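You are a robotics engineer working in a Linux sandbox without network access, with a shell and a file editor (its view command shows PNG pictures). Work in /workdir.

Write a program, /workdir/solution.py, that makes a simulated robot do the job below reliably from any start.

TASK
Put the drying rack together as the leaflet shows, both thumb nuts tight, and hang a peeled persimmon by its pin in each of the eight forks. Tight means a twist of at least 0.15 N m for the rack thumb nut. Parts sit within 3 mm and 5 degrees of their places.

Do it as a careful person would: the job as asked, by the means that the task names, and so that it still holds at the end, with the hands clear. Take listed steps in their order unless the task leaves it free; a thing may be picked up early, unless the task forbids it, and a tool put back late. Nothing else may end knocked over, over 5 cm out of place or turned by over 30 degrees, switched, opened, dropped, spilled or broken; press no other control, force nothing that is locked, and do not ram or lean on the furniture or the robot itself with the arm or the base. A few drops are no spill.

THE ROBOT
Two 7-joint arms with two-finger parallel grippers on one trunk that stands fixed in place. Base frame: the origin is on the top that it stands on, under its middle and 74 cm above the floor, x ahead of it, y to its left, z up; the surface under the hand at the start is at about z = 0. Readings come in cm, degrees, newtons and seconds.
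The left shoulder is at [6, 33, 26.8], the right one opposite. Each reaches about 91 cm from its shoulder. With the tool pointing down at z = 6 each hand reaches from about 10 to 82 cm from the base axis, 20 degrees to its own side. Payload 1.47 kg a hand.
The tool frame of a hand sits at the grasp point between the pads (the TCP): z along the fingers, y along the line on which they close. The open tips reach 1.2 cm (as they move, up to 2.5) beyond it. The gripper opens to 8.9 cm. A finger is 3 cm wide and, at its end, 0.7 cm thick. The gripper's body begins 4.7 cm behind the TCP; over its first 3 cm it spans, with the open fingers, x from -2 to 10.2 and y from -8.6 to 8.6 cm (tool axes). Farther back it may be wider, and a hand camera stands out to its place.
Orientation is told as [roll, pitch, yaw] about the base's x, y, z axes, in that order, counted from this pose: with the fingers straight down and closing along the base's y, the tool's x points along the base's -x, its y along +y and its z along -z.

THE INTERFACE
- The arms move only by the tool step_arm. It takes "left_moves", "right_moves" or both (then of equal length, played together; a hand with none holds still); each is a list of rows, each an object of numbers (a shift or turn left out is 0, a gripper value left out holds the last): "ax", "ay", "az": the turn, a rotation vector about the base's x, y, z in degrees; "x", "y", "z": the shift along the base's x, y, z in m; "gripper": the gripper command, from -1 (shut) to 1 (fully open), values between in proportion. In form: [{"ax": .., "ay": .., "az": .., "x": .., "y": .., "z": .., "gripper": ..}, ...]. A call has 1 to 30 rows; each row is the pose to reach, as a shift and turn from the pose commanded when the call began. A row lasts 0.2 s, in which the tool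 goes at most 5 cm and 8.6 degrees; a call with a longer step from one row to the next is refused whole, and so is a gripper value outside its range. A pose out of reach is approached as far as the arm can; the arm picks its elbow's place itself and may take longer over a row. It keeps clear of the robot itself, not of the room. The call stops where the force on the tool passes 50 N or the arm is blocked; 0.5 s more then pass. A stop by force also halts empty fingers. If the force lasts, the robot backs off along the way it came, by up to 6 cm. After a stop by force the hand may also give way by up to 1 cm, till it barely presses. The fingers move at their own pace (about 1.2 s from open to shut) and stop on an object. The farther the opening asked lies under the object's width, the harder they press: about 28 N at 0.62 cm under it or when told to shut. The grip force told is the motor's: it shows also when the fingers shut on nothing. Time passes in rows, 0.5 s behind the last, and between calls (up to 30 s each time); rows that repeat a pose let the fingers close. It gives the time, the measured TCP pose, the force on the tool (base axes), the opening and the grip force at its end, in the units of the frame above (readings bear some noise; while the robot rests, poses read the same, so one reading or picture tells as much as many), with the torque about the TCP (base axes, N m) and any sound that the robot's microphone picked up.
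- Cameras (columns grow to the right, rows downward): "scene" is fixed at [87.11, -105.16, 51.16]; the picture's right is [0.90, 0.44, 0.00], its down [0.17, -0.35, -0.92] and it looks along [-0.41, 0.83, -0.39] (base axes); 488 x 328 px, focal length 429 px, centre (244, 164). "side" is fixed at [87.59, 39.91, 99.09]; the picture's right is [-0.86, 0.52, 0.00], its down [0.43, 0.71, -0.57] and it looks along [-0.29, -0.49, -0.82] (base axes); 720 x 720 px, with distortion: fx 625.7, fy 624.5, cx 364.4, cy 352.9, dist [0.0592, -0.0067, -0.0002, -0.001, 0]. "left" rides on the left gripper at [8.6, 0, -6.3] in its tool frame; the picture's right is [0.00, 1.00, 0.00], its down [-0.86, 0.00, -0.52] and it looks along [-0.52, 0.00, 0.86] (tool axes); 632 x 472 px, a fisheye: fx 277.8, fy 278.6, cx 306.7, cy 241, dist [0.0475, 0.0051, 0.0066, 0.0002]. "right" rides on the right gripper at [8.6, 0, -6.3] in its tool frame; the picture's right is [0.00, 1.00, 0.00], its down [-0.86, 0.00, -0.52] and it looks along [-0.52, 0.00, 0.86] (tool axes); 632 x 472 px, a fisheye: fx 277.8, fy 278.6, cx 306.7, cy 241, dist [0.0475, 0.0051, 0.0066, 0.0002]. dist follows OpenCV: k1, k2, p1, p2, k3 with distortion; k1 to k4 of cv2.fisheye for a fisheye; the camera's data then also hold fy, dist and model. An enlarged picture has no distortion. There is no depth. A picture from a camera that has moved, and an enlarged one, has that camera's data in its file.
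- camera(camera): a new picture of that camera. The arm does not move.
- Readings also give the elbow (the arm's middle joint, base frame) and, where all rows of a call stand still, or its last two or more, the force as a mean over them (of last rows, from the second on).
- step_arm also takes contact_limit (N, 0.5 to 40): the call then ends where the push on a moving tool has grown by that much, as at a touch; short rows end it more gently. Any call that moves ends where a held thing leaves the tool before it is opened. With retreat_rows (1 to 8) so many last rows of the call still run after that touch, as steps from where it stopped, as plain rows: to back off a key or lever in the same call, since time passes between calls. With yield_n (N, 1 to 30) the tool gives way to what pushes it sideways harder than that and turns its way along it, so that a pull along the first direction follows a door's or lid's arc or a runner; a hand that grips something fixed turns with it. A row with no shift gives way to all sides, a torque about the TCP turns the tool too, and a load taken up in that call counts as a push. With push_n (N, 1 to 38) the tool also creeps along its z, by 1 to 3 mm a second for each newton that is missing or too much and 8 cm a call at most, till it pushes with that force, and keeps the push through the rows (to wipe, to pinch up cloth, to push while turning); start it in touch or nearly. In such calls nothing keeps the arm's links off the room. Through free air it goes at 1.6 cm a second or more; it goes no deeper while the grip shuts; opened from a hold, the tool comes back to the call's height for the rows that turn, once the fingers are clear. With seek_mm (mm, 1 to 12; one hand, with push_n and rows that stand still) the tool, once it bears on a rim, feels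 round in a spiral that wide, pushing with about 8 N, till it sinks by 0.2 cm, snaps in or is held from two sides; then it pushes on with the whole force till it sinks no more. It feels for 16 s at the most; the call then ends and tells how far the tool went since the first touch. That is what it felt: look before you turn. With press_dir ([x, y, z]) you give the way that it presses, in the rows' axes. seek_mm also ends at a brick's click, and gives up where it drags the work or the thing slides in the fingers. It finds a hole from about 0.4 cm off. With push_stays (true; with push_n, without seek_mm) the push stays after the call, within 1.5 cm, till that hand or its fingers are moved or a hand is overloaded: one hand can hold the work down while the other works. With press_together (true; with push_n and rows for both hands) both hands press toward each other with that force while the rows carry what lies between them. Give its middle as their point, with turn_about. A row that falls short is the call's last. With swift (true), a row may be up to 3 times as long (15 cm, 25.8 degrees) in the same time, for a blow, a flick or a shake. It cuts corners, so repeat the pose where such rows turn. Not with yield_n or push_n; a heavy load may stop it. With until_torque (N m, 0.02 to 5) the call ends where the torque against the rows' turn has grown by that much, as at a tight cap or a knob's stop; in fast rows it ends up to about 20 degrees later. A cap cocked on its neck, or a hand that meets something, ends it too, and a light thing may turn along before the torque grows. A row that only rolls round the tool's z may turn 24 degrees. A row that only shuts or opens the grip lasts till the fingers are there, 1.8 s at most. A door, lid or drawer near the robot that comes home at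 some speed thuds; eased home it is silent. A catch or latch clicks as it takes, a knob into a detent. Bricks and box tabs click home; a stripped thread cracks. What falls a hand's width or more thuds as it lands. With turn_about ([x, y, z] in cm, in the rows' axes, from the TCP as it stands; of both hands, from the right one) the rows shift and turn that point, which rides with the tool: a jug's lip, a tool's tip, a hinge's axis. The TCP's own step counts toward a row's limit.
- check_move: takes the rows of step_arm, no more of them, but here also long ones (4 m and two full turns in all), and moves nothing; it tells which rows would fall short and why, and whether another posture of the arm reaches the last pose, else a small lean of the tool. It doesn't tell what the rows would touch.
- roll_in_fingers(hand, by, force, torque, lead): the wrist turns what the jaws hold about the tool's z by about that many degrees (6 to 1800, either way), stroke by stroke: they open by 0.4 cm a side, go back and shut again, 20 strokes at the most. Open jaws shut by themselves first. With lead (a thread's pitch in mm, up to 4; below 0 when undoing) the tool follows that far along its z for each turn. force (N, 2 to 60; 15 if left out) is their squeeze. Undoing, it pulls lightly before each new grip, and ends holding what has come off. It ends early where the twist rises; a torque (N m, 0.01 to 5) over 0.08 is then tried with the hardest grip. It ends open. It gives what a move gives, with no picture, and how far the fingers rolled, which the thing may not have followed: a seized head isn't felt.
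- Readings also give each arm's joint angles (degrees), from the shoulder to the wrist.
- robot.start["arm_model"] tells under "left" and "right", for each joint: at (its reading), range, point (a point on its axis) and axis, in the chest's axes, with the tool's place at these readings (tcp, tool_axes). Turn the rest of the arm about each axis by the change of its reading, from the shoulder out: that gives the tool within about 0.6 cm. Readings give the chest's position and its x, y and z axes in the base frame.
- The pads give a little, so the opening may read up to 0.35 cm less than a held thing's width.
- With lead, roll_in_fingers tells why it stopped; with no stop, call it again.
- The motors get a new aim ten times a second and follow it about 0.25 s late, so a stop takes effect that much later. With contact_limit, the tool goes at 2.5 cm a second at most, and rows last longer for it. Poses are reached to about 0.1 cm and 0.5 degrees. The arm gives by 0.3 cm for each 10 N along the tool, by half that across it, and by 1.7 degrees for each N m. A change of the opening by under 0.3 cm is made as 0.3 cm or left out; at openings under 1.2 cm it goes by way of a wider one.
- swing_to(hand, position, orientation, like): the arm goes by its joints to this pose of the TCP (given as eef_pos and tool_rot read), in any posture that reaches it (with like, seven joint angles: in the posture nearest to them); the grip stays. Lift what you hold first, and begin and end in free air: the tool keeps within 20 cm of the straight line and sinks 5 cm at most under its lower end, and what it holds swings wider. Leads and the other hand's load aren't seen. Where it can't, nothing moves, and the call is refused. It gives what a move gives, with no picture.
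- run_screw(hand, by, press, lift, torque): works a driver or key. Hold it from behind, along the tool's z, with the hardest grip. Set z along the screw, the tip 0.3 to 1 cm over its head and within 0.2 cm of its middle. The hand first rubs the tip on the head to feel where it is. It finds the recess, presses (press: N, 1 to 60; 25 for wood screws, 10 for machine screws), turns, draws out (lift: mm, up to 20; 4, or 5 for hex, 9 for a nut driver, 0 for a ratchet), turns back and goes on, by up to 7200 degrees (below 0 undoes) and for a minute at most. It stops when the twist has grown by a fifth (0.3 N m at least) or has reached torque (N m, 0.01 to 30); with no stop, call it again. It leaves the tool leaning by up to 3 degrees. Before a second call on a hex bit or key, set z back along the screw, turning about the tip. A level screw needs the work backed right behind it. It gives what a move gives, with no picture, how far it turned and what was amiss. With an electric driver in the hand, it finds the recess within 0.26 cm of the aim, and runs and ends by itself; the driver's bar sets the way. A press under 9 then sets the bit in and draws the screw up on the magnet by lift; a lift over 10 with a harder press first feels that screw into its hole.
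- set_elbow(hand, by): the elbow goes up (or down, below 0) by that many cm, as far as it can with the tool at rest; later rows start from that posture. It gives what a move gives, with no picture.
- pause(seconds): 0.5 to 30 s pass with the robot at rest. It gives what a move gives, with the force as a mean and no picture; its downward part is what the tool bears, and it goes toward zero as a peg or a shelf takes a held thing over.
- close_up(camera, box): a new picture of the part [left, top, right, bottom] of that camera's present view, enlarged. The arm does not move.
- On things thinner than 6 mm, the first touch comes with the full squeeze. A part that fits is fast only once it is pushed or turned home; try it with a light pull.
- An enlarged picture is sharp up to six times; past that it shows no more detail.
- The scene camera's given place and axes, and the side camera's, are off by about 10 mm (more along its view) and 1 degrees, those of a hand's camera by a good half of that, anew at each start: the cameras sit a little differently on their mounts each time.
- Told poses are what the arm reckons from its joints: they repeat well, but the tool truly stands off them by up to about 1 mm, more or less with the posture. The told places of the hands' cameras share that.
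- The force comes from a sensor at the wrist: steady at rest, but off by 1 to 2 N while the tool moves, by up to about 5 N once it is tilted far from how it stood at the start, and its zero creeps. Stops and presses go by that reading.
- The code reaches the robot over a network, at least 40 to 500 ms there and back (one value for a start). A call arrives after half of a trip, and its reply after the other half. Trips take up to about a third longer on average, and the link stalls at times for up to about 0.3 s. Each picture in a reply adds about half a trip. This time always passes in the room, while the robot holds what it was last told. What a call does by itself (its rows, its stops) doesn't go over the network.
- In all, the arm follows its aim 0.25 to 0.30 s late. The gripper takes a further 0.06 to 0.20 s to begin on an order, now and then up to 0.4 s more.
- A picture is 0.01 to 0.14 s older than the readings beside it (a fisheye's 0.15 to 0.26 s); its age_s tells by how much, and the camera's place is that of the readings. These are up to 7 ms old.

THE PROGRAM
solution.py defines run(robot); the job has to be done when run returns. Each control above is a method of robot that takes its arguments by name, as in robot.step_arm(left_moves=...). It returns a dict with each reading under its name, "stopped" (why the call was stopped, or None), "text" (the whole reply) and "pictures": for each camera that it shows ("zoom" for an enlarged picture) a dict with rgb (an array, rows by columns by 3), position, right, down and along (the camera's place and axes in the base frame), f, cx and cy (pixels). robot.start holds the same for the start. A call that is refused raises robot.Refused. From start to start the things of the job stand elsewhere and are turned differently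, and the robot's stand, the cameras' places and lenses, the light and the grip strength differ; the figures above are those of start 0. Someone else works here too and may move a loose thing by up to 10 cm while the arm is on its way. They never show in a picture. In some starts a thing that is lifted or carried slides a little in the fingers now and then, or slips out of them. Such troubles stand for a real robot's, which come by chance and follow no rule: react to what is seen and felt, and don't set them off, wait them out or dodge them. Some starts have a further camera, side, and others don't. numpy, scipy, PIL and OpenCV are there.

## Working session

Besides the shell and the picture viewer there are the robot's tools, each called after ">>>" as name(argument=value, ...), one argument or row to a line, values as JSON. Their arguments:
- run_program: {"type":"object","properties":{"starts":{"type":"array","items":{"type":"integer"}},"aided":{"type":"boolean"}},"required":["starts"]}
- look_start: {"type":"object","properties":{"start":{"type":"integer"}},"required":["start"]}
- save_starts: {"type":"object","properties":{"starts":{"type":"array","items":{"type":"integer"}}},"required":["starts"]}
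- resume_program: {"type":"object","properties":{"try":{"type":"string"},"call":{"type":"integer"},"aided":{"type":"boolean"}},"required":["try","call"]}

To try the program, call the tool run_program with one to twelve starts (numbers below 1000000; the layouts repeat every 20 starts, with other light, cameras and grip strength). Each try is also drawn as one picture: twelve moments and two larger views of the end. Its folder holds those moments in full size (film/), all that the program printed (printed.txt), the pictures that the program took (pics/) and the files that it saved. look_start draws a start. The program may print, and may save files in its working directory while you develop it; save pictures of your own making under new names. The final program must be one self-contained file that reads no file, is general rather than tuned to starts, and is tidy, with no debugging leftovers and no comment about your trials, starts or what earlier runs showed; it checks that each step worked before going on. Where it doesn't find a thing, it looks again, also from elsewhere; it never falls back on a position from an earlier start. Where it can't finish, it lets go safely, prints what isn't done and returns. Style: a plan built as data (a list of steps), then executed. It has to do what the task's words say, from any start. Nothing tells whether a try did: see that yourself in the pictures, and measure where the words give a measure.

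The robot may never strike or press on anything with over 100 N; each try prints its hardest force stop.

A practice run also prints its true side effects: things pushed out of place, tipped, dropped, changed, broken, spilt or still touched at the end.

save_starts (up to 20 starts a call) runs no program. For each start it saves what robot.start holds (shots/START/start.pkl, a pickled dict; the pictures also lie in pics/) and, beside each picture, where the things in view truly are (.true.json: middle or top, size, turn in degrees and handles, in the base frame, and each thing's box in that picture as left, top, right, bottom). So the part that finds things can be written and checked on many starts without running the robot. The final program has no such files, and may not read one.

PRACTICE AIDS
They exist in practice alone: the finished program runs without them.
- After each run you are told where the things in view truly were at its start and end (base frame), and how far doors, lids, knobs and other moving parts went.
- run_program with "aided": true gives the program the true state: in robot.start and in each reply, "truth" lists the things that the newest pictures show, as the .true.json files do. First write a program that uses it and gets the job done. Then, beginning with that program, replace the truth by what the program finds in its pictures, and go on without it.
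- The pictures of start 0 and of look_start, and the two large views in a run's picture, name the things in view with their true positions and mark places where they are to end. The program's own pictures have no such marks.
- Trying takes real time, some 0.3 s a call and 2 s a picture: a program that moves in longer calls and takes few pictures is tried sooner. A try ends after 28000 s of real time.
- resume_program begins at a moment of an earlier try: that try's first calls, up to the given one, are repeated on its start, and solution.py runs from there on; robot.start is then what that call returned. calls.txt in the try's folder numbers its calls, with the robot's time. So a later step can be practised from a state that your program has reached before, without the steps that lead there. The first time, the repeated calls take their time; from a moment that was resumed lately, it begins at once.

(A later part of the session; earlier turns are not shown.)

```bash
cd /workdir; cat dev/mk.sh; cat dev/chk.sh; cat dev/lib.py; ls runs | tail -15; cat src/70_job.py
```

```text
#!/bin/sh
cd /workdir; if [ -z "$1" ]; then cat src/*.py > solution.py; else cat src/*.py dev/devtools.py "$@" > solution.py; fi; python3 -m py_compile solution.py
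#!/bin/bash
cd /workdir; dev/sum.sh $1 ${2:-10}
for d in runs/$1_start*; do echo "$(basename $d) $(grep -c NEAR $d/log.txt) near $(grep -c ELBOW $d/log.txt) elbow $(grep -c GENTLE $d/log.txt) gentle $(grep -E 'leant|TOUCH|refused|hardest|MOVED drying rack' $d/log.txt | head -4 | cut -c1-170)"; done
import glob,pickle,sys,os
sys.path.insert(0,'/workdir/dev')
for _f in sorted(glob.glob('/workdir/src/*.py')):
    exec(compile(open(_f).read(),_f,'exec'))
from mont import mont
np.set_printoptions(suppress=True,precision=3,linewidth=200)
def loadlog(run,start='*'):
    L=pickle.load(open(glob.glob(f'/workdir/runs/{run:03d}_start{start}/log.pkl')[0],'rb')); out={}
    for n,c,r,st in L:
        p=dict(list(r['pictures'].values())[0]); p['cam']=c; p['n']=n; p['st']=st; p['zoom']='zoom' in r['pictures']; p['truth']=r.get('truth'); out[n]=p
        if 'png' in p: p['rgb']=cv2.imdecode(p.pop('png'),1)
    return out
def draw(view,items,im=None,sc=1):
    if im is None: im=cv2.resize(view.rgb[:,:,::-1],None,fx=sc,fy=sc,interpolation=cv2.INTER_CUBIC).copy()
    for shape,pose in items:
        i=shape.visible(pose.local(view.eye.p)); P=pose.at(shape.points[i]); P=P[view.clear(P)]
        for u in (view.project(P)+0.5)*sc-0.5: cv2.circle(im,(int(round(u[0]*16)),int(round(u[1]*16))),14,(255,255,0),-1,cv2.LINE_AA,4)
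    return im
def paramfit(build,par,free,pose,V,spans=(0.3,0.2,0.12,0.1),dof=(0,1,5)):
    from scipy.optimize import least_squares
    from scipy.spatial import cKDTree
    par=dict(par)
    for span in spans:
        s=build(**par); T=cKDTree(s.points); S=[]
        for v in V:
            p,n,w=Traces(v,s,pose,span).planes()
            if len(p): S.append((v,T.query(p)[1],n,w))
        D=[]
        for k in free:
            for e in (1e-4,-1e-4):
                q=build(**{**par,k:par[k]+e})
                if len(q.points)==len(s.points): D.append((q.points-s.points)/e); break
        D=np.array(D)
        def tw(x):
            t=np.zeros(6); t[list(dof)]=x[:len(dof)]; return t
        def res(x):
            P=pose.nudged(tw(x)).at(s.points+np.tensordot(x[len(dof):],D,1))
            return np.concatenate([(v.eye.local(P[i])*n).sum(1)*np.sqrt(w) for v,i,n,w in S]+[x*0.01])
        r=least_squares(res,np.zeros(len(dof)+len(free)),loss='cauchy',f_scale=0.025)
        pose=pose.nudged(tw(r.x))
        for k,d in zip(free,r.x[len(dof):]): par[k]+=d
    print({k:round(float(par[k]),3) for k in free},pose.p,round(pose.yaw,2),'med',np.median(abs(r.fun)).round(4),len(r.fun))
    return par,pose

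def toolpose(d,c): return Pose(d[c+'_eef_pos'],Rotation.from_euler('xyz',d[c+'_tool_rot'],degrees=True).as_matrix()@TOOL_DOWN)
def mkview(p,lens): return View(p,lens,[(hand_screen(round(p['st'][p['cam']+'_opening'],1)),toolpose(p['st'],p['cam']))])
def loadfits(run,start): return pickle.load(open(f'/workdir/runs/{run:03d}_start{start}/fits.pkl','rb'))
def lenses(run,start):
    F=[f for f in loadfits(run,start) if f[1]=='lens'][-2:]; out={}
    for c,f in zip(('left','right'),F): out[c]=Lens(); out[c].offset=Pose(f[2],f[3])
    return out
049_start2033
049_start2035
049_start2037
050_start2040
050_start2041
050_start2042
050_start2043
050_start2044
050_start2045
050_start2046
050_start2047
050_start2048
050_start2049
050_start2050
050_start2051
# ------------------------------------------------------------------ the work

PECKS = sorted((0.11 * vec(i, j, 0) for i in range(-3, 4) for j in range(-3, 4)), key=norm)[:37]
TIGHT_TWIST, HEAD_OVER_FORK = 0.26, 0.95


class Job:
    """The two arms, what they know of the scene, and what they can do in it."""

    def __init__(self, robot, places):
        self.link = Link(robot)
        self.scene = Scene(places)
        self.arms = [Arm(self.link, name, self.scene) for name in ("right", "left")]
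        self.hold = None
        self.outlook = 0

    # -- moving and looking

    def switch_to(self, arm):
        """Makes it the working arm, with the other one out of its way."""
        if arm is not self.arm:
            self.park(self.arm)
            self.arm = arm

    def travel(self, arm, goal):
        self.switch_to(arm)
        if arm.swivel > 48.0 and not self.hold:
            self.park(arm)
        self.move(arm, goal)

    def move(self, arm, goal):
        """Goes round what is known to be there, gently where the hand has little room."""
        legs = way_to(self.scene, arm, goal, self.hold) if self.scene.mapped else [(False, arm.route(arm.aim, goal))]
        for tight, group in itertools.groupby(legs, lambda leg: leg[0]):
            arm.follow([pose for _, poses in group for pose in poses], tight)

    def park(self, arm):
        """Takes the hand out of the way, and straightens the arm there."""
        self.arm = arm
        spot = vec(43.0, 46.0 * arm.side, 35.0)
        if norm(arm.aim.p - spot) > 1.0:
            self.move(arm, arm.posed(spot))
        if arm.swivel > 25.0:
            arm.raise_elbow()
            arm.unfold(spot)

    def sweep(self, arm):
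        """Wide pictures of the arm's half of the table; each outlook takes them from other places."""
        x, yaw, ys = ((56.0, 180.0, (50.0, 28.0, 6.0)), (46.0, 180.0 + 50.0 * arm.side, (40.0, 18.0, -4.0)),
                      (50.0, 180.0 - 70.0 * arm.side, (36.0, 16.0, 0.0)))[self.outlook % 3]
        views = []
        for y in ys:
            self.travel(arm, Pose(arm.within_reach([x, y * arm.side, 32.0]), tool_axes(yaw)))
            views.append(arm.wide_view())
        return views

    def survey(self):
        views = [view for arm in sorted(self.arms, key=lambda arm: arm is not self.arm) for view in self.sweep(arm)]
        self.scene.follow_base(views)
        self.scene.find_furniture(views)
        self.scene.find_loose(views)

    def calibrate(self, arm):
        """Finds how the hand's camera sits on its mount, from pictures of the base."""
        views = []
        for twist, offset in ((0, (0, 0, 26)), (-115, (0, 0, 21)), (-55, (-3, 5, 27)), (55, (0, 0, 20)), (115, (-3, -5, 25))):
            self.travel(arm, arm.posed(arm.within_reach(self.scene.base.p + offset), twist))
            views.append(arm.close_view(self.scene.base.at(BASE.points), 1.5))
        arm.lens.offset = Pose()
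        self.scene.base, shown = calibrate(arm.lens, views, self.scene.base)
        if min(shown) < 0.45:
            raise Trouble(f"the {arm.name} camera's pictures of the base don't agree")

    def unfold_arms(self):
        for arm in self.arms:
            x, y, _ = arm.aim.p
            arm.slide(vec(max(x, 36.0), y, 36.0))
            arm.slide(vec(43.0, 35.0 * arm.side, 36.0))
        for arm in self.arms:
            arm.unfold(vec(43.0, 46.0 * arm.side, 35.0))
            arm.grip(FULL_OPENING)

    def map_table(self):
        scene = self.scene
        views = [view for arm in self.arms for view in self.sweep(arm)]
        scene.find_base(views)
        for arm in reversed(self.arms):
            self.calibrate(arm)
        scene.find_furniture(views)
        scene.find_loose(views)
        scene.holders = [thing.pose for thing in scene.loose if thing.kind is POSTS and thing.pose.tilt < 30.0]
        rail = next((thing.pose for thing in scene.loose if thing.kind is RAILS), None)
        if not rail:
            raise Trouble("the rail isn't to be seen")
        rests = [tray @ level(0.0, side * BEARERS_ASIDE, TRAY_RIM) for tray in scene.trays for side in (-1, 1)]
        scene.bearers = min([*rests, rail], key=lambda rest: 12.0 if rest is rail else norm(rest.p - rail.p))
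        scene.first_views = views

    def count_parts(self):
        if missing := self.scene.missing():
            raise Trouble(f"not every {', '.join(missing)} is to be seen")

    def look_at(self, arm, shape, pose, but=None, border=1.0):
        """An enlarged picture of a thing, with what hides parts of it."""
        view = arm.close_view(pose.at(shape.points), border).behind(self.scene.screens(pose.p, but))
        view.screens = [(other, at) for other, at in view.screens if not (other is shape is BASE)]
        return view

    # -- taking a part

    def choose(self, place):
        """The part for this place: one that has fallen, else one that leaves the places after it well served."""
        scene = self.scene
        things = [thing for thing in scene.loose if thing.kind is place.kind]
        if not things:
            raise Trouble(f"no loose {place.kind.name} is to be seen")
        for thing in things:
            if thing.shown > 0.4 and (thing.pose.tilt > 20.0 or thing.pose.p[2] > TRAY_RIM):
                return thing
        later = scene.places[scene.places.index(place):]
        waiting = [other for other in later if other.kind is place.kind and not other.seen][:len(things)]
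        costs = [[min(effort(scene, arm, thing, other) for arm in self.arms) for thing in things] for other in waiting]
        return things[linear_sum_assignment(costs)[1][0]]

    def inspect(self, arm, thing):
        """Finds from near how the thing lies, from three sides unless it plainly stands. Gives the pictures."""
        kind, views = thing.kind, []
        arm.grip(FULL_OPENING)
        for border in (2.0, 3.0, 3.0):
            self.travel(arm, vantage(self.scene, arm, kind.shape, thing.pose, thing, 8.0, views))
            views.append(self.look_at(arm, kind.shape, thing.pose, thing, border))
            pose, shown = locate(kind.shape, [thing.pose, *thing.guesses], views, RESTING)
            if pose.tilt < 3.5 and shown > 0.55 and (kind is not NUTS or len(views) > 1):
                break
        else:
            pose, shown = max((pose, shown), recognise(thing, views, self.scene.floor(thing.middle)), key=lambda pair: pair[1])
        if shown < 0.42 or not self.scene.allows(thing, pose):
            self.scene.mistaken.append((kind, thing.middle))
            raise Trouble(f"the {kind.name} isn't where it was seen")
        thing.pose = Pose(pose.p, spin(heading(pose.R[:, 2])) @ turn([0, pose.tilt, 0])) if kind is FRUITS else pose
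        return views

    def take(self, grasp, views):
        arm, thing, grip, kind = grasp.arm, grasp.thing, grasp.grip, grasp.thing.kind
        self.scene.missed.append(grasp.tool)
        arm.grip(grasp.opening)
        self.travel(arm, backed(grasp.tool, grasp.standoff))
        near = self.look_at(arm, kind.shape, thing.pose, thing)
        thing.pose = self.settled(thing, [view for view in views if view.lens is arm.lens] + [near])
        if near.clear(thing.cloud).mean() > 0.3 and support(kind.shape, thing.pose, [near], 0.1) < 0.28:
            raise Trouble(f"the {kind.name} has moved")
        arm.go(backed(grasp.tool, grasp.standoff))
        if arm.feel(grasp.tool.p - arm.aim.p, 4.0, 0.4):
            short = norm(arm.aim.p - grasp.tool.p)
            arm.go(backed(arm.aim, 0.2) if short < 0.2 else backed(grasp.tool, grasp.standoff), stride=1.0)
            if short >= 0.2:
                raise Trouble(f"the fingers met something at the {kind.name}")
        arm.grip(max(0.0, grip.width - kind.pinch))
        self.scene.loose.remove(thing)
        held = arm.pose.inverse() @ thing.pose
        self.hold = Hold(arm, kind, grip, held.shifted([0.0, -held.at(grip.tips.p)[1], 0.0]), thing.pose)
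        if not self.still_held():
            self.hold = None
            arm.grip(grasp.opening)
            arm.go(backed(grasp.tool, grasp.standoff), stride=1.0)
            raise Trouble(f"the fingers didn't close on the {kind.name}")
        self.scene.missed.pop()
        arm.go(arm.aim.shifted(2.0 * UP), stride=1.0)
        if grip.handle.swings and thing.pose.tilt > 20.0:
            arm.go(backed(arm.aim, 3.5), stride=0.5)
            self.look_in_hand()

    def settled(self, thing, views):
        """The thing's pose from several views; one that all but stands upright on its floor is taken to."""
        shape = thing.kind.shape
        pose = fit(shape, thing.pose, views, leeway(0.4, 4.0), (0.4, 0.25, 0.15))
        if pose.tilt < 3.5:
            floor = self.scene.floor(pose.p)
            prior = level(*pose.p[:2], floor if abs(pose.p[2] - floor) < 0.25 else pose.p[2], pose.yaw)
            pose = fit(shape, pose, views, ON_TABLE, (0.2, 0.12), prior)
        return pose

    def still_held(self):
        arm = self.hold.arm
        return arm.squeeze > 2.0 and abs(arm.opening - self.hold.grip.width) < 0.35

    def check_hold(self):
        if not self.still_held():
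            raise Trouble(f"the {self.hold.kind.name} isn't in the fingers")

    def look_in_hand(self):
        """Measures how the part sits in the fingers: it may have slid along them, and swung about their line."""
        self.check_hold()
        hold, shape = self.hold, self.hold.kind.shape
        pose, axes = hold.now, hold.arm.pose.R
        pivot = pose.at(hold.grip.pivot)
        sag = between(pose.R[:, 2], UP) @ axes[:, 1] if hold.grip.handle.swings else 0.0
        angles = np.linspace(0.0, sag, 1 + round(abs(sag) / 12))
        guesses = [Pose(pivot, turn(angle * axes[:, 1])) @ Pose(-pivot) @ pose for angle in angles]
        view = hold.arm.close_view([guess.at(shape.points) for guess in guesses], 1.5)

        def refined(guess):
            swing = about(guess.p - pivot) @ np.r_[0, 0, 0, 1.5 * axes[:, 1]]
            return search(shape, guess, [view], [(np.r_[0.1 * axes[:, 2], 0, 0, 0], 15), (swing, 8)], 2.4)

        starts = [pose] + [found for found, _ in sorted(map(refined, guesses), key=lambda pair: -pair[1])[:3]]
        fits = [fit(shape, start, [view], leeway((0.1, 0.05, 0.1), (0.7, 2.0, 0.7), axes, pivot - start.p)) for start in starts]
        shown = [support(shape, found, [view]) + 0.03 * (found is fits[0]) for found in fits]
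        if max(shown) < 0.3:
            raise Trouble(f"the {hold.kind.name} doesn't show in the fingers as it should")
        hold.pose = hold.arm.pose.inverse() @ fits[np.argmax(shown)]

    def let_go(self, spare=1.6):
        """Opens the fingers and draws them back."""
        hold, self.hold = self.hold, None
        arm = hold.arm
        depth = tip_reach(hold.grip.width) - hold.pose.at(hold.kind.shape.cloud)[:, 2].min()
        arm.grip(hold.grip.width + spare)
        arm.go(backed(arm.aim, depth + 1.5), stride=1.0)

    def landing(self, arm, kind, held, start, foresight=0):
        """A pose at which the arm, from the start pose, can set down a part held that way, or None."""
        poses = list(itertools.islice(landings(self.scene, arm, kind, held, start), max(10, foresight)))
        promising = (pose for pose in poses[:foresight] if leads_on(self.scene, self.arms, Thing(kind, pose)))
        for pose in itertools.islice(itertools.chain(promising, poses), 12):
            tool = pose @ held.inverse()
            if arm.could_go(start, start.shifted(6.0 * UP), tool.shifted(8.0 * UP), tool, backed(tool, 6.0)):
< truncated lines 301-320 >
...=lambda arm: effort(self.scene, arm, thing, place)):
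                for grasp in grasps(self.scene, arm, thing, thing.kind.top_grips):
                    if seats(self.scene, arm, place, grasp.grip.tool(Pose()).inverse()):
                        return grasp

    def odd_grasp(self, thing, margin):
        """A grasp from any side after which the thing can be set down elsewhere, as upright as may be; or None."""
        grips = list(odd_grips(thing, self.scene.floor(thing.middle)))
        options = [list(itertools.islice(grasps(self.scene, arm, thing, grips, margin), 16)) for arm in self.arms]
        second_best = None
        for grasp in (grasp for some in sorted(filter(None, options), key=lambda some: some[0].cost) for grasp in some):
            arm, grip = grasp.arm, grasp.grip
            self.switch_to(arm)
            if arm.could_go(backed(grasp.tool, grasp.standoff), grasp.tool):
                pose = Pose() if grip.handle.swings else self.landing(arm, thing.kind, grip.tool(Pose()).inverse(), grasp.tool)
                if pose and pose.tilt < grip.rest_tilt + 16.0 and (not second_best or pose.tilt < thing.pose.tilt - 15.0):
                    return grasp
                second_best = second_best or pose and grasp
        return second_best

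    def fetch(self, place):
        """Takes a part for the place, after standing it up, handing it on or clearing round it where that has to be."""
        blocked = []
        for _ in range(10):
            thing = self.scene.neighbour(blocked[-1], blocked) if blocked else self.choose(place)
            thing, margin = (thing, CLEAR_MARGIN) if thing else (blocked[0], BRUSHING_MARGIN)
            grasp = self.direct_grasp(thing, place)
            views = self.inspect(grasp.arm if grasp else min(self.arms, key=lambda arm: norm(arm.shoulder - thing.middle)), thing)
            if grasp := self.direct_grasp(thing, place):
                return self.take(grasp, views)
            blocked.append(thing)
            if grasp := self.odd_grasp(thing, margin):
                self.take(grasp, views)
                self.put_aside()
                blocked.clear()
            elif margin == BRUSHING_MARGIN:
                self.scene.mistaken.append((thing.kind, thing.middle))
                raise Trouble(f"there is no way to take the {place.kind.name} as it lies")
        raise Trouble(f"the {place.kind.name} doesn't come to lie well")

    # -- placing a part

    def present(self, place):
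        """Brings a part to where it is put in from, and measures it there. Gives its seat in the base's frame."""
        if not any(seats(self.scene, arm, place, place.kind.top_grips[0].tool(Pose()).inverse()) for arm in self.arms):
            raise Trouble(f"neither hand gets at {place.name}")
        if self.hold and self.hold.grip not in place.kind.top_grips:
            self.put_aside()
        if not self.hold:
            self.fetch(place)
        hold = self.hold
        options = seats(self.scene, hold.arm, place, hold.pose)
        if not options:
            raise Trouble(f"the {hold.arm.name} hand doesn't reach {place.name}")
        self.travel(hold.arm, hold.arm.eased(hold.tool(self.scene.base @ options[0].shifted(place.approach)), 2.0 * place.lean))
        self.look_in_hand()
        return options[0]

    def measure(self, shape, pose, points, stiffness, but=None):
        """The pose of a thing beyond the part in hand, from a picture of some of its points."""
        hold = self.hold
        screens = [(other, at) for other, at in self.scene.screens(pose.p, but) if other is not shape]
        view = hold.arm.close_view(pose.at(points)).behind(screens + [(hold.kind.shape, hold.now)])
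        pose, shown = locate(shape, [pose], [view], stiffness, 0.6, 1.0, (0.25, 0.15, 0.1))
        if shown < 0.35:
            raise Trouble("the rack isn't where it was seen")
        return pose

    def touch(self, pose, above=0.35, below=0.9):
        """Lowers the part from over the pose till it touches. Gives the height that it got to."""
        arm, start = self.hold.arm, self.hold.tool(pose.shifted(above * UP))
        arm.go(arm.aim.shifted(max(0.0, start.p[2] - arm.aim.p[2]) * UP), start, stride=1.0)
        if arm.force[2] > 6.0:
            raise Trouble(f"the {self.hold.kind.name} bears on something where it should hang free")
        arm.feel(-(above + below) * UP, 3.0, 0.1)
        self.check_hold()
        return self.hold.now.p[2]

    def feel_rim(self, pose, aside):
        """The pose at the height at which the part, held a little aside, meets the rim. If that is early, it has slid."""
        height = self.touch(pose.shifted(aside), 1.5, 0.8)
        if height > pose.p[2] + 0.3:
            self.arm.go(self.arm.aim.shifted(UP), stride=1.0)
            self.look_in_hand()
            height = self.touch(pose.shifted(aside), 1.5, 0.8)
        if height < pose.p[2] - 0.6:
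            raise Trouble("the part meets nothing where it should")
        return pose.shifted((height - pose.p[2]) * UP)

    def peck(self, rim, sink, below=0.9):
        """Tries the part at spots round the rim pose; yields each at which it goes deeper by sink."""
        for offset in PECKS:
            spot = rim.shifted(self.hold.arm.aim.R @ offset * [1, 1, 0])
            if self.touch(spot, below=below) < rim.p[2] - sink:
                yield spot
        raise Trouble(f"the {self.hold.kind.name} doesn't go in")

    def press_down(self, height):
        """Presses lightly, giving way sideways. Gives whether the part got down to that height."""
        for _ in range(3):
            before = self.hold.now.p[2]
            self.hold.arm.step([STILL] * 15, push_n=6.0, yield_n=1.0)
            self.check_hold()
            if before - self.hold.now.p[2] < 0.1 or self.hold.now.p[2] < height + 0.08:
                break
        return self.hold.now.p[2] < height + 0.2

    def leave(self, place, pose):
        place.seen = self.scene.base.inverse() @ pose
        self.scene.tried_spots.clear()
        self.let_go()

    def set_post(self, place):
        seat, scene = self.present(place), self.scene
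        socket = place.seat + [[x, y, 1.5] for x in (-4, 4) for y in (-4, 4)]
        scene.base = self.measure(BASE, scene.base, socket, leeway((0.5, 0.5, 0.03), (0.1, 0.1, 0.7)))
        depth = SOCKET_TOP - BASE_TOP
        rim = self.feel_rim((scene.base @ seat).shifted(depth * UP), 0.7 * self.arm.aim.R[:, 1])
        for _ in self.peck(rim, 0.1):
            if self.press_down(rim.p[2] - depth):
                return self.leave(place, scene.base @ seat)
            if self.hold.now.p[2] < rim.p[2] - 0.8:
                raise Trouble("the post doesn't go all the way down")

    def lay_rail(self, place):
        """Tilts the rail a little, so that its holes find the studs one after the other."""
        seat, scene = self.present(place), self.scene
        scene.base = self.measure(BASE, scene.base, BASE.points, leeway((0.5, 0.5, 0.03), (0.1, 0.1, 1.5)))
        flat, depth, dip = scene.base @ seat, POST_LENGTH - POST_WOOD, 0.3
        tilted = flat.nudged(np.r_[(depth + dip) * UP, flat.R[:, 1] * math.degrees(dip / POST_PITCH)])
        rim = self.feel_rim(tilted, 0.9 * flat.R[:, 0])
        first = next(self.peck(rim, dip, 2 * dip + 0.8))
        if self.hold.now.p[2] > rim.p[2] - 3 * dip:
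            first = next(self.peck(first.shifted(-2 * dip * UP), dip, 0.8))
        self.arm.go(self.hold.tool(Pose([*first.p[:2], self.hold.now.p[2]], flat.R)))
        self.arm.feel(-depth * UP, 4.0, 0.2)
        if not self.press_down(max(rim.p[2] - dip - depth, flat.p[2])):
            raise Trouble("the rail doesn't go down on the posts")
        self.leave(place, flat)

    def rail_pose(self, points):
        """The mounted rail, measured past the part in hand about those of its points."""
        place, = self.scene.placed(RAILS)
        pose = self.scene.base @ place.seen
        stiffness = leeway((0.3, 0.3, 0.04), (1.0, 0.2, 1.0), pose.R)
        pose = self.measure(RAIL, pose, place.seen.local(points), stiffness, place)
        place.seen = self.scene.base.inverse() @ pose
        return pose

    def start_nut(self, place):
        seat, scene = self.present(place), self.scene
        rail = self.rail_pose(place.seat + [[x, y, 0] for x in (-5, 5) for y in (-5, 5)])
        holes = [rail.at([x, 0.0, RAIL_THICK]) for x in (-POST_PITCH, POST_PITCH)]
        hole = min(holes, key=lambda p: norm(p - scene.base.at(place.seat)))
        tip = Pose(hole + (POST_LENGTH - POST_WOOD - RAIL_THICK) * UP, (scene.base @ seat).R)
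        rim = self.feel_rim(tip, 0.6 * self.arm.aim.R[:, 1])
        next(self.peck(rim, 0.3))
        self.leave(place, Pose(hole + NUT_RIDE * UP, tip.R))

    def stroke(self, arm, rate):
        """Turns the nut by half a turn, in small steps once it bears. Gives whether it got tight."""
        start, zero = arm.aim, arm.read("ft_torque")[2]
        if not arm.roll(180.0, rate, until_torque=0.08):
            return False
        while (left := wrap(arm.aim.yaw - start.yaw + 90.0) + 90.0) > 1.0:
            if abs(arm.read("ft_torque")[2] - zero) > TIGHT_TWIST:
                return True
            arm.roll(min(left, 2.5), 2.5)
        return False

    def tighten(self, place, put):
        """Puts a nut on the stud if there is none, and turns it down half a turn at a time."""
        self.mount(place, put)
        arm = self.arm
        grip = min(NUTS.top_grips[:8], key=lambda grip: abs(arm.twist(grip.tool(self.scene.base @ place.seen)) - 90.0))
        home = grip.tool(self.scene.base @ place.seen)
        self.travel(arm, backed(home, 2.5))
        arm.grip(NUT_FLATS + 1.4)
        if arm.feel(home.p - arm.aim.p, 4.0, 0.4):
            raise Trouble("the fingers met something at the nut")
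        for _ in range(20):
            arm.go(grip.tool(self.scene.base @ place.seen))
            arm.grip(0.0)
            if abs(arm.opening - NUT_FLATS) > 0.3:
                raise Trouble("the nut isn't between the fingers")
            start = arm.aim
            tight = self.stroke(arm, 22.5 if place.seen.p[2] > place.seat[2] + 1.5 * NUT_PITCH else 10.0)
            arm.grip(NUT_FLATS + 1.4)
            if tight:
                place.seen = Pose([*place.seen.p[:2], place.seat[2]], spin(arm.aim.yaw - start.yaw) @ place.seen.R)
                arm.go(backed(arm.aim, 3.0), stride=1.0)
                place.tight = True
                return self.confirm(place, arm)
            arm.roll(-180.0, 22.5)
            place.seen.p[2] = max(place.seat[2], place.seen.p[2] - NUT_PITCH / 2)
        raise Trouble("the nut doesn't get tight")

    def hang(self, place):
        """Slides the pin into the fork with its head over the fork's lips, and lowers it."""
        seat, scene = self.present(place), self.scene
        rail = self.rail_pose([place.seat + [x, y, FRUIT_HEIGHT] for x in (-9, 9) for y in (-4, 2)])
        hold, arm = self.hold, self.arm
        forks = [rail.at([x, y, FORK_TOP]) for x in FORK_PLACES for y in (-FORK_SEAT, FORK_SEAT)]
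        fork = min(forks, key=lambda p: norm((p - scene.base.at(place.seat))[:2]))
        outward = rail.R[:, 1] * np.sign(rail.local(fork)[1])
        hung = Pose(fork - (FRUIT_HEIGHT - HEAD_THICK) * UP, (scene.base @ seat).R)
        raised = hung.shifted(HEAD_OVER_FORK * rail.R[:, 2])
        outside = arm.eased(hold.tool(raised.shifted(4.5 * outward)), 2.0 * place.lean)
        mouth = arm.eased(hold.tool(raised.shifted(2.75 * outward)), place.lean)
        arm.go(outside, mouth, stride=0.7)
        for limit in (2.5, 3.0):
            arm.feel(mouth.p - 2.75 * outward - arm.aim.p, limit, 0.3)
            self.check_hold()
            if (hold.now.at(hold.grip.pivot) - fork) @ outward < 0.4:
                break
        else:
            arm.go(mouth, outside, stride=1.0)
            raise Trouble("the pin doesn't slide into the fork")
        arm.feel(-HEAD_OVER_FORK * UP, 1.5, 0.1)
        self.leave(place, hung)

    def arm_for(self, place):
        """The working arm if it reaches over the place, else the other."""
        over = self.scene.base.at([*place.seat[:2], RAIL_SEAT + 10.0])
        return max(self.arms, key=lambda arm: min(arm.spare_reach(arm.posed(over)), 0.8) + 0.01 * (arm is self.arm))

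    def confirm(self, place, arm):
        """Looks whether the part sits in its place, and notes how."""
        scene, shape = self.scene, place.kind.shape
        self.empty_hand()
        for height in (7.0, 12.0):
            pose = scene.base @ place.seen
            arm.grip(FULL_OPENING)
            self.travel(arm, vantage(scene, arm, shape, pose, place, height))
            view = self.look_at(arm, shape, pose, place)
            found, shown = locate(shape, [pose], [view], leeway((0.3, 0.3, 0.04), (1.5, 1.5, 5.0)), 0.8)
            if shown > 0.35 and norm(found.p - pose.p) < 0.55:
                place.seen = scene.base.inverse() @ found
                return
            scene.follow_base([arm.wide_view()])
        place.seen, place.tight = None, False
        raise Trouble(f"the {place.kind.name} doesn't sit in {place.name}")

    def mount(self, place, put):
        """Puts a part in the place if none is there yet, and looks at it."""
        if not place.seen:
            put(self, place)
        self.confirm(place, self.arm_for(place))

    # -- when something went wrong

    def back_off(self):
        """Raises the working hand, and opens it if it holds nothing."""
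        arm = self.arm
        if self.hold and not self.still_held():
            self.scene.note_fall(self.hold.kind, self.hold.now)
            self.hold = None
        if not self.hold and arm.opening < 3.0:
            arm.grip(arm.opening + 1.4)
        outs = filter(arm.could_go, (backed(arm.aim, 4.0), arm.aim.shifted(4.0 * UP), arm.aim.shifted(2.0 * UP)))
        if arm.aim.p[2] < EMPTY_HAND_HEIGHT and (out := next(outs, None)):
            arm.feel(out.p - arm.aim.p, 8.0)

    def recover(self, failures):
        """Gets clear and looks round; a part in hand is tried twice before it is set down and taken anew."""
        self.back_off()
        self.outlook = failures // 2 if self.scene.mapped else failures
        if self.hold and failures % 2:
            self.scene.follow_base([self.arm.wide_view().behind([(self.hold.kind.shape, self.hold.now)])])
        elif self.scene.mapped:
            if self.hold:
                self.put_aside()
            self.survey()

    def empty_hand(self):
        if self.hold:
            self.back_off()
        if self.hold:
            self.put_aside()

    def retire(self):
        """Takes the hands out of the way; a part that is still in one is lowered where it is."""
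        if self.hold:
            self.arm.feel(-self.hold.now.p[2] * UP, 3.0)
            self.let_go()
        self.park(self.arm)
```

```bash
cd /workdir; cat runs/050_start2050/log.txt | head -80; cat runs/050_start2050/printed.txt; ls runs/050_start2050 runs/050_start2050/pics
```

```text
33 calib [54.29 -5.16 -0.  ] y15.5 t0.1 [0.28 0.28 0.38 0.25 0.42] [-0.65  0.57 -0.45  2.03  1.67 -1.12]
33 TROUBLE the left camera's pictures of the base don't agree
33 PRINT mapping the table: the left camera's pictures of the base don't agree
59 calib [54.33 -5.18 -0.  ] y15.4 t0.2 [0.35 0.3  0.36 0.35 0.47] [-0.48  0.63 -0.81  1.77  1.43 -1.15]
59 TROUBLE the left camera's pictures of the base don't agree
59 PRINT mapping the table: the left camera's pictures of the base don't agree
84 calib [54.26 -5.25  0.  ] y14.0 t0.1 [0.19 0.32 0.38 0.24 0.43] [-0.08  0.46 -0.22  2.13  0.24 -0.24]
84 TROUBLE the left camera's pictures of the base don't agree
84 PRINT mapping the table: the left camera's pictures of the base don't agree
87    [set_elbow] left hand out of reach, approached as far as the arm can: row 1
87 ELBOW left 99.0->99.0 [42.96 45.98 34.99] [ 22. -21. -34. 114. -11.  84.  11.]
112 calib [54.33 -5.16 -0.  ] y15.6 t0.1 [0.27 0.3  0.35 0.25 0.41] [-0.74  0.77 -0.4   2.43  1.94 -1.06]
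112 TROUBLE the left camera's pictures of the base don't agree
112 PRINT mapping the table: the left camera's pictures of the base don't agree
114 PRINT Not done: the post at the first socket, the second socket.
114 PRINT Not done: the rail at the posts.
114 PRINT Not done: the thumb nut at the first stud, the second stud.
114 PRINT Not done: the persimmon at fork 1, fork 2, fork 3, fork 4, fork 5, fork 6, fork 7, fork 8.
114 real 128 cpu 9
runs/050_start2050:
calls.txt
film
film.png
fits.pkl
log.pkl
log.txt
pics
printed.txt
solution.py

runs/050_start2050/pics:
000_left.json
000_left.png
000_right.json
000_right.png
000_scene.json
000_scene.png
000_side.json
000_side.png
015_right.json
015_right.png
018_right.json
018_right.png
020_right.json
020_right.png
024_left.json
024_left.png
027_left.json
027_left.png
029_left.json
029_left.png
032_zoom.json
032_zoom.png
034_zoom.json
034_zoom.png
037_zoom.json
037_zoom.png
039_zoom.json
039_zoom.png
042_zoom.json
042_zoom.png
048_right.json
048_right.png
050_right.json
050_right.png
053_right.json
053_right.png
058_left.json
058_left.png
061_left.json
061_left.png
063_left.json
063_left.png
066_zoom.json
066_zoom.png
068_zoom.json
068_zoom.png
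071_zoom.json
071_zoom.png
073_zoom.json
073_zoom.png
076_zoom.json
076_zoom.png
081_right.json
081_right.png
084_right.json
084_right.png
086_right.json
086_right.png
090_left.json
090_left.png
092_left.json
092_left.png
095_left.json
095_left.png
097_zoom.json
097_zoom.png
100_zoom.json
100_zoom.png
102_zoom.json
102_zoom.png
104_zoom.json
104_zoom.png
107_zoom.json
107_zoom.png
115_right.json
115_right.png
117_right.json
117_right.png
120_right.json
120_right.png
123_left.json
123_left.png
125_left.json
125_left.png
128_left.json
128_left.png
130_zoom.json
130_zoom.png
132_zoom.json
132_zoom.png
135_zoom.json
135_zoom.png
137_zoom.json
137_zoom.png
139_zoom.json
139_zoom.png
```

```bash
cd /workdir; cat src/30_views.py; python3 dev/mont.py /tmp/m.png 3 520 runs/050_start2050/pics/0{32,34,37,39,42}_zoom.png runs/050_start2050/pics/027_left.png
```

```text
# ------------------------------------------------------- pictures and fitting

class Lens:
    """How a camera sits off its told place: a shift and a turn in its own axes."""

    def __init__(self):
        self.offset = Pose()


class View:
    """One picture with its camera, and the things that stand in the way in it."""

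    def __init__(self, picture, lens, screens=()):
        self.rgb = np.asarray(picture["rgb"])
        axes = np.stack([picture["right"], picture["down"], picture["along"]], 1)
        left, _, right = np.linalg.svd(axes)
        self.told = Pose(picture["position"], left @ right)
        self.lens = lens
        self.screens = list(screens)
        self.focal = vec(picture["f"], picture.get("fy", picture["f"]))
        self.centre = vec(picture["cx"], picture["cy"]) - 0.5
        self.size = vec(self.rgb.shape[1], self.rgb.shape[0])
        self.model = picture.get("model")
        self.dist = picture.get("dist")
        self.smoothed = {}

    @property
    def eye(self):
        return self.told @ self.lens.offset

    def behind(self, screens):
        """The same view with more things in the way."""
        view = copy.copy(self)
        view.screens = self.screens + list(screens)
        return view

    def bent(self, angle):
        k, square_ = self.dist, angle * angle
        return angle * (1 + square_ * (k[0] + square_ * (k[1] + square_ * (k[2] + square_ * k[3]))))

    def project(self, points):
        q = self.eye.local(points)
        if self.model == "fisheye":
            radius = np.hypot(q[..., 0], q[..., 1]) + 1e-9
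            flat = q[..., :2] * (self.bent(np.arctan2(radius, q[..., 2])) / radius)[..., None]
        else:
            flat = q[..., :2] / np.maximum(q[..., 2:], 1e-3)
        return self.centre + self.focal * flat

    def shows(self, points, border=3.0):
        pixels = self.project(points)
        inside = ((pixels > border) & (pixels < self.size - 1 - border)).all(-1)
        ahead = unit(self.eye.local(points))[..., 2]
        return inside & (ahead > 0.52)

    def clear(self, points, margin=0.15):
        """Which points are in the picture with no screen in front of them."""
        free = self.shows(points)
        for shape, pose in self.screens:
            index = np.flatnonzero(free)
            free[index] = ~shape.hides(pose.local(self.eye.p), pose.local(points[index]), margin)
        return free

    def uncovered(self, but=()):
        """1 where the picture shows the room and none of its screens, else 0."""
        mask = np.uint8(cv2.blur(self.rgb.max(-1), (5, 5)) > 12)
        mask[[0, 1, -2, -1]] = mask[:, [0, 1, -2, -1]] = 0
        for shape, pose in self.screens:
            for skin in shape.skins if shape not in but else ():
                points = pose.at(skin)
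                pixels = self.project(points[unit(self.eye.local(points))[:, 2] > 0.2])
                if len(pixels) > 2:
                    cv2.fillConvexPoly(mask, cv2.convexHull(np.int32(np.rint(pixels))), 0)
        return np.float32(cv2.erode(mask, np.ones((5, 5), np.uint8)))

    def sample(self, image, points):
        pixels = self.project(points).astype(np.float32)
        return cv2.remap(image, pixels[..., 0], pixels[..., 1], cv2.INTER_LINEAR, borderMode=cv2.BORDER_REPLICATE)

    def smooth(self, sigma):
        sigma = 0.7 * 1.5 ** max(0, round(math.log(max(sigma, 0.1) / 0.7, 1.5)))
        if sigma not in self.smoothed:
            self.smoothed[sigma] = cv2.GaussianBlur(self.rgb.astype(np.float32), (0, 0), sigma)
        return self.smoothed[sigma], sigma


class Traces:
    """The contrast across each visible edge sample of a placed shape, up to span to either side."""

    STEPS = 24

    def __init__(self, view, shape, pose, span):
        eye = view.eye
        index = shape.visible(pose.local(eye.p))
        self.index = index = index[view.clear(pose.at(shape.points[index]))]
        self.view, self.shape, self.span = view, shape, span
        self.points = pose.at(shape.points[index])
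        self.tangents = shape.tangents[index] @ pose.R.T
        self.across = unit(np.cross(self.tangents, self.points - eye.p))
        self.weight = shape.weight[index]
        self.step = span / self.STEPS
        self.contrast = np.zeros((len(index), 2 * self.STEPS + 1))
        if len(index):
            self.measure(view.focal[0] / np.median(np.linalg.norm(self.points - eye.p, axis=1)))

    def measure(self, scale):
        image, sigma = self.view.smooth(0.8 * self.step * scale)
        lag = max(1, round(sigma / scale / self.step))
        offsets = np.arange(-self.STEPS - lag, self.STEPS + lag + 1) * self.step
        lines = self.points[:, None] + offsets[:, None] * self.across[:, None]
        slide = 0.2 * self.shape.spacing * self.tangents[:, None]
        colour = sum(self.view.sample(image, lines + k * slide) for k in (-1, 0, 1)) / 3
        change = np.linalg.norm(colour[:, 2 * lag:] - colour[:, :-2 * lag], axis=2)
        self.contrast = change / (30.0 + np.linalg.norm(colour, axis=2).mean(1, keepdims=True))

    def rates(self, origin):
        """How far each sample moves across its edge for a twist about origin."""
        lever = np.cross(self.points - origin, self.across) * math.radians(1.0)
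        return np.hstack([self.across, lever])

    def planes(self):
        """For each sample on an edge: its place in the shape, its sight plane, its weight."""
        c, offsets = self.contrast, np.arange(-self.STEPS, self.STEPS + 1) * self.step
        peak = np.zeros_like(c, bool)
        peak[:, 1:-1] = (c[:, 1:-1] >= c[:, :-2]) & (c[:, 1:-1] > c[:, 2:]) & (c[:, 1:-1] > FAINT_EDGE)
        merit = peak * c / (c + CLEAR_EDGE) * np.exp(-(offsets / self.span) ** 2)
        rows = np.flatnonzero(peak.any(1))
        best = merit[rows].argmax(1)
        before, here, after = c[rows, best - 1], c[rows, best], c[rows, best + 1]
        shift = offsets[best] + self.step * 0.5 * (before - after) / (before - 2 * here + after - 1e-9)
        eye = self.view.eye
        normals = unit(np.cross(self.tangents[rows], self.points[rows] + shift[:, None] * self.across[rows] - eye.p))
        return self.shape.points[self.index[rows]], normals @ eye.R, self.weight[rows] * here / (here + CLEAR_EDGE)


FAINT_EDGE, CLEAR_EDGE = 0.025, 0.08


def search(shape, pose, views, moves, span):
    """The best of a grid of poses. moves lists (twist of one step, steps to either side)."""
    counts = np.stack(np.meshgrid(*[np.arange(-n, n + 1) for _, n in moves]), -1).reshape(-1, len(moves))
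    twists = counts @ np.array([twist for twist, _ in moves], float)
    score, total = np.zeros(len(twists)), 1e-6
    for view in views:
        traces = Traces(view, shape, pose, span)
        merit = traces.contrast / (traces.contrast + CLEAR_EDGE)
        merit = np.pad(merit - merit.mean(1, keepdims=True), ((0, 0), (1, 1)))
        columns = np.rint(twists @ traces.rates(pose.p).T / traces.step).astype(int) + Traces.STEPS + 1
        score += merit[np.arange(len(merit)), columns.clip(0, merit.shape[1] - 1)] @ traces.weight
        total += traces.weight.sum()
    best = score.argmax()
    return pose.nudged(twists[best]), score[best] / total


def adjust(sightings, pose, prior, stiffness, scale, lens=None):
    """Robust least squares on sight planes, for the pose and, if given, the lens's offset."""
    size = 12 if lens else 6
    for _ in range(4):
        normal, pull = np.zeros((size, size)), np.zeros(size)
        normal[:6, :6] += stiffness
        pull[:6] -= stiffness @ pose.offset_from(prior)
        for view, (points, planes, weight) in sightings:
            eye, world = view.eye, pose.at(points)
            seen, across = eye.local(world), planes @ eye.R.T
            miss = (seen * planes).sum(1)
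            weight = weight * np.clip(1 - (miss / scale) ** 2, 0, 1) ** 2 / EDGE_NOISE ** 2
            rates = [across, np.cross(world - pose.p, across) * math.radians(1.0)]
            if lens:
                rates += [-planes, -np.cross(seen, planes) * math.radians(1.0)]
            rates = np.hstack(rates)
            normal += rates.T @ (rates * weight[:, None])
            pull -= rates.T @ (miss * weight)
        if lens:
            normal[6:, 6:] += np.eye(6) / MOUNT_ERROR ** 2
            pull[6:] -= lens.offset.offset_from(Pose()) / MOUNT_ERROR ** 2
        change = np.linalg.solve(normal, pull)
        pose = pose.nudged(change[:6])
        if lens:
            lens.offset = lens.offset @ Pose(change[6:9], turn(change[9:]))
    return pose


EDGE_NOISE, MOUNT_ERROR = 0.06, 0.8


def about(pivot):
    """The matrix that takes a twist about the origin to the same twist about the pivot."""
    matrix = np.eye(6)
    matrix[:3, 3:] = np.cross(np.eye(3), pivot).T * math.radians(1.0)
    return matrix


def leeway(shift, turning, axes=np.eye(3), pivot=np.zeros(3)):
    """Stiffness of a prior from the deviations that it allows along and about three axes through a pivot."""
    stiffness = np.diag(1.0 / np.concatenate([np.broadcast_to(shift, 3), np.broadcast_to(turning, 3)]) ** 2)
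    change = np.kron(np.eye(2), axes.T) @ about(pivot)
    return change.T @ stiffness @ change


def fit(shape, pose, views, stiffness, spans=(0.3, 0.18, 0.12), prior=None):
    """The pose that lays the shape's edges on the pictures' edges."""
    prior = prior or pose
    for span in spans:
        sightings = [(view, Traces(view, shape, pose, span).planes()) for view in views]
        pose = adjust(sightings, pose, prior, stiffness, span)
    return pose


def support(shape, pose, views, within=0.06):
    """The share of the shape's visible edges that the pictures show within that distance.

    Enlarged pictures from several postures disagree by the arm's own error, so each may shift the shape that little.
    """
    shown, total = 0.0, 8.0
    for view in views:
        seen = fit(shape, pose, [view], leeway(0.1, 0.3)) if len(views) > 1 and view.model != "fisheye" else pose
        near = max(within, 0.9 * norm(pose.p - view.eye.p) / view.focal[0])
        traces = Traces(view, shape, seen, 2.5 * near)
        points, planes, weight = traces.planes()
        miss = (view.eye.local(seen.at(points)) * planes).sum(1)
        shown += weight[np.abs(miss) < near].sum()
        total += traces.weight.sum()
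    return float(shown / total)


def level_moves(reach, turning):
    """A grid of shifts over the table and of turns about the vertical, for search."""
    return [([reach / 8, 0, 0, 0, 0, 0], 8), ([0, reach / 8, 0, 0, 0, 0], 8), ([0, 0, 0, 0, 0, turning / 3], 3 if turning else 0)]


ON_TABLE = leeway((1.0, 1.0, 0.03), (0.1, 0.1, 5.0))
RESTING = leeway((0.5, 0.5, 0.15), (1.5, 1.5, 5.0))


def locate(shape, guesses, views, stiffness, reach=1.2, turning=4.5, spans=(0.3, 0.2, 0.15)):
    """The best fit that any of the guesses leads to, and its support."""
    tried = [search(shape, guess, views, level_moves(reach, turning), 1.6 * reach) for guess in guesses]
    fits = [fit(shape, pose, views, stiffness, spans) for pose, _ in sorted(tried, key=lambda pair: -pair[1])[:4]]
    return max(((pose, support(shape, pose, views)) for pose in fits), key=lambda pair: pair[1])


def calibrate(lens, views, base):
    """Finds the lens's offset and the base together. Gives the base and its support in each view."""
    sightings = []
    for view in views:
        seen, _ = search(BASE, base, [view], level_moves(2.0, 3.5), 3.2)
        seen, _ = search(BASE, seen, [view], level_moves(0.5, 1.0), 0.9)
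        seen = fit(BASE, seen, [view], leeway(0.5, 1.0), (0.35, 0.25))
        sightings.append((view, Traces(view, BASE, seen, 0.2).planes()))
    prior = base
    for scale in (3.0, 1.0, 0.4):
        base = adjust(sightings, base, prior, ON_TABLE, scale, lens)
    for span in (0.25, 0.15, 0.12):
        sightings = [(view, Traces(view, BASE, base, span).planes()) for view in views]
        base = adjust(sightings, base, prior, ON_TABLE, span, lens)
    return base, [support(BASE, base, [view]) for view in views]
```

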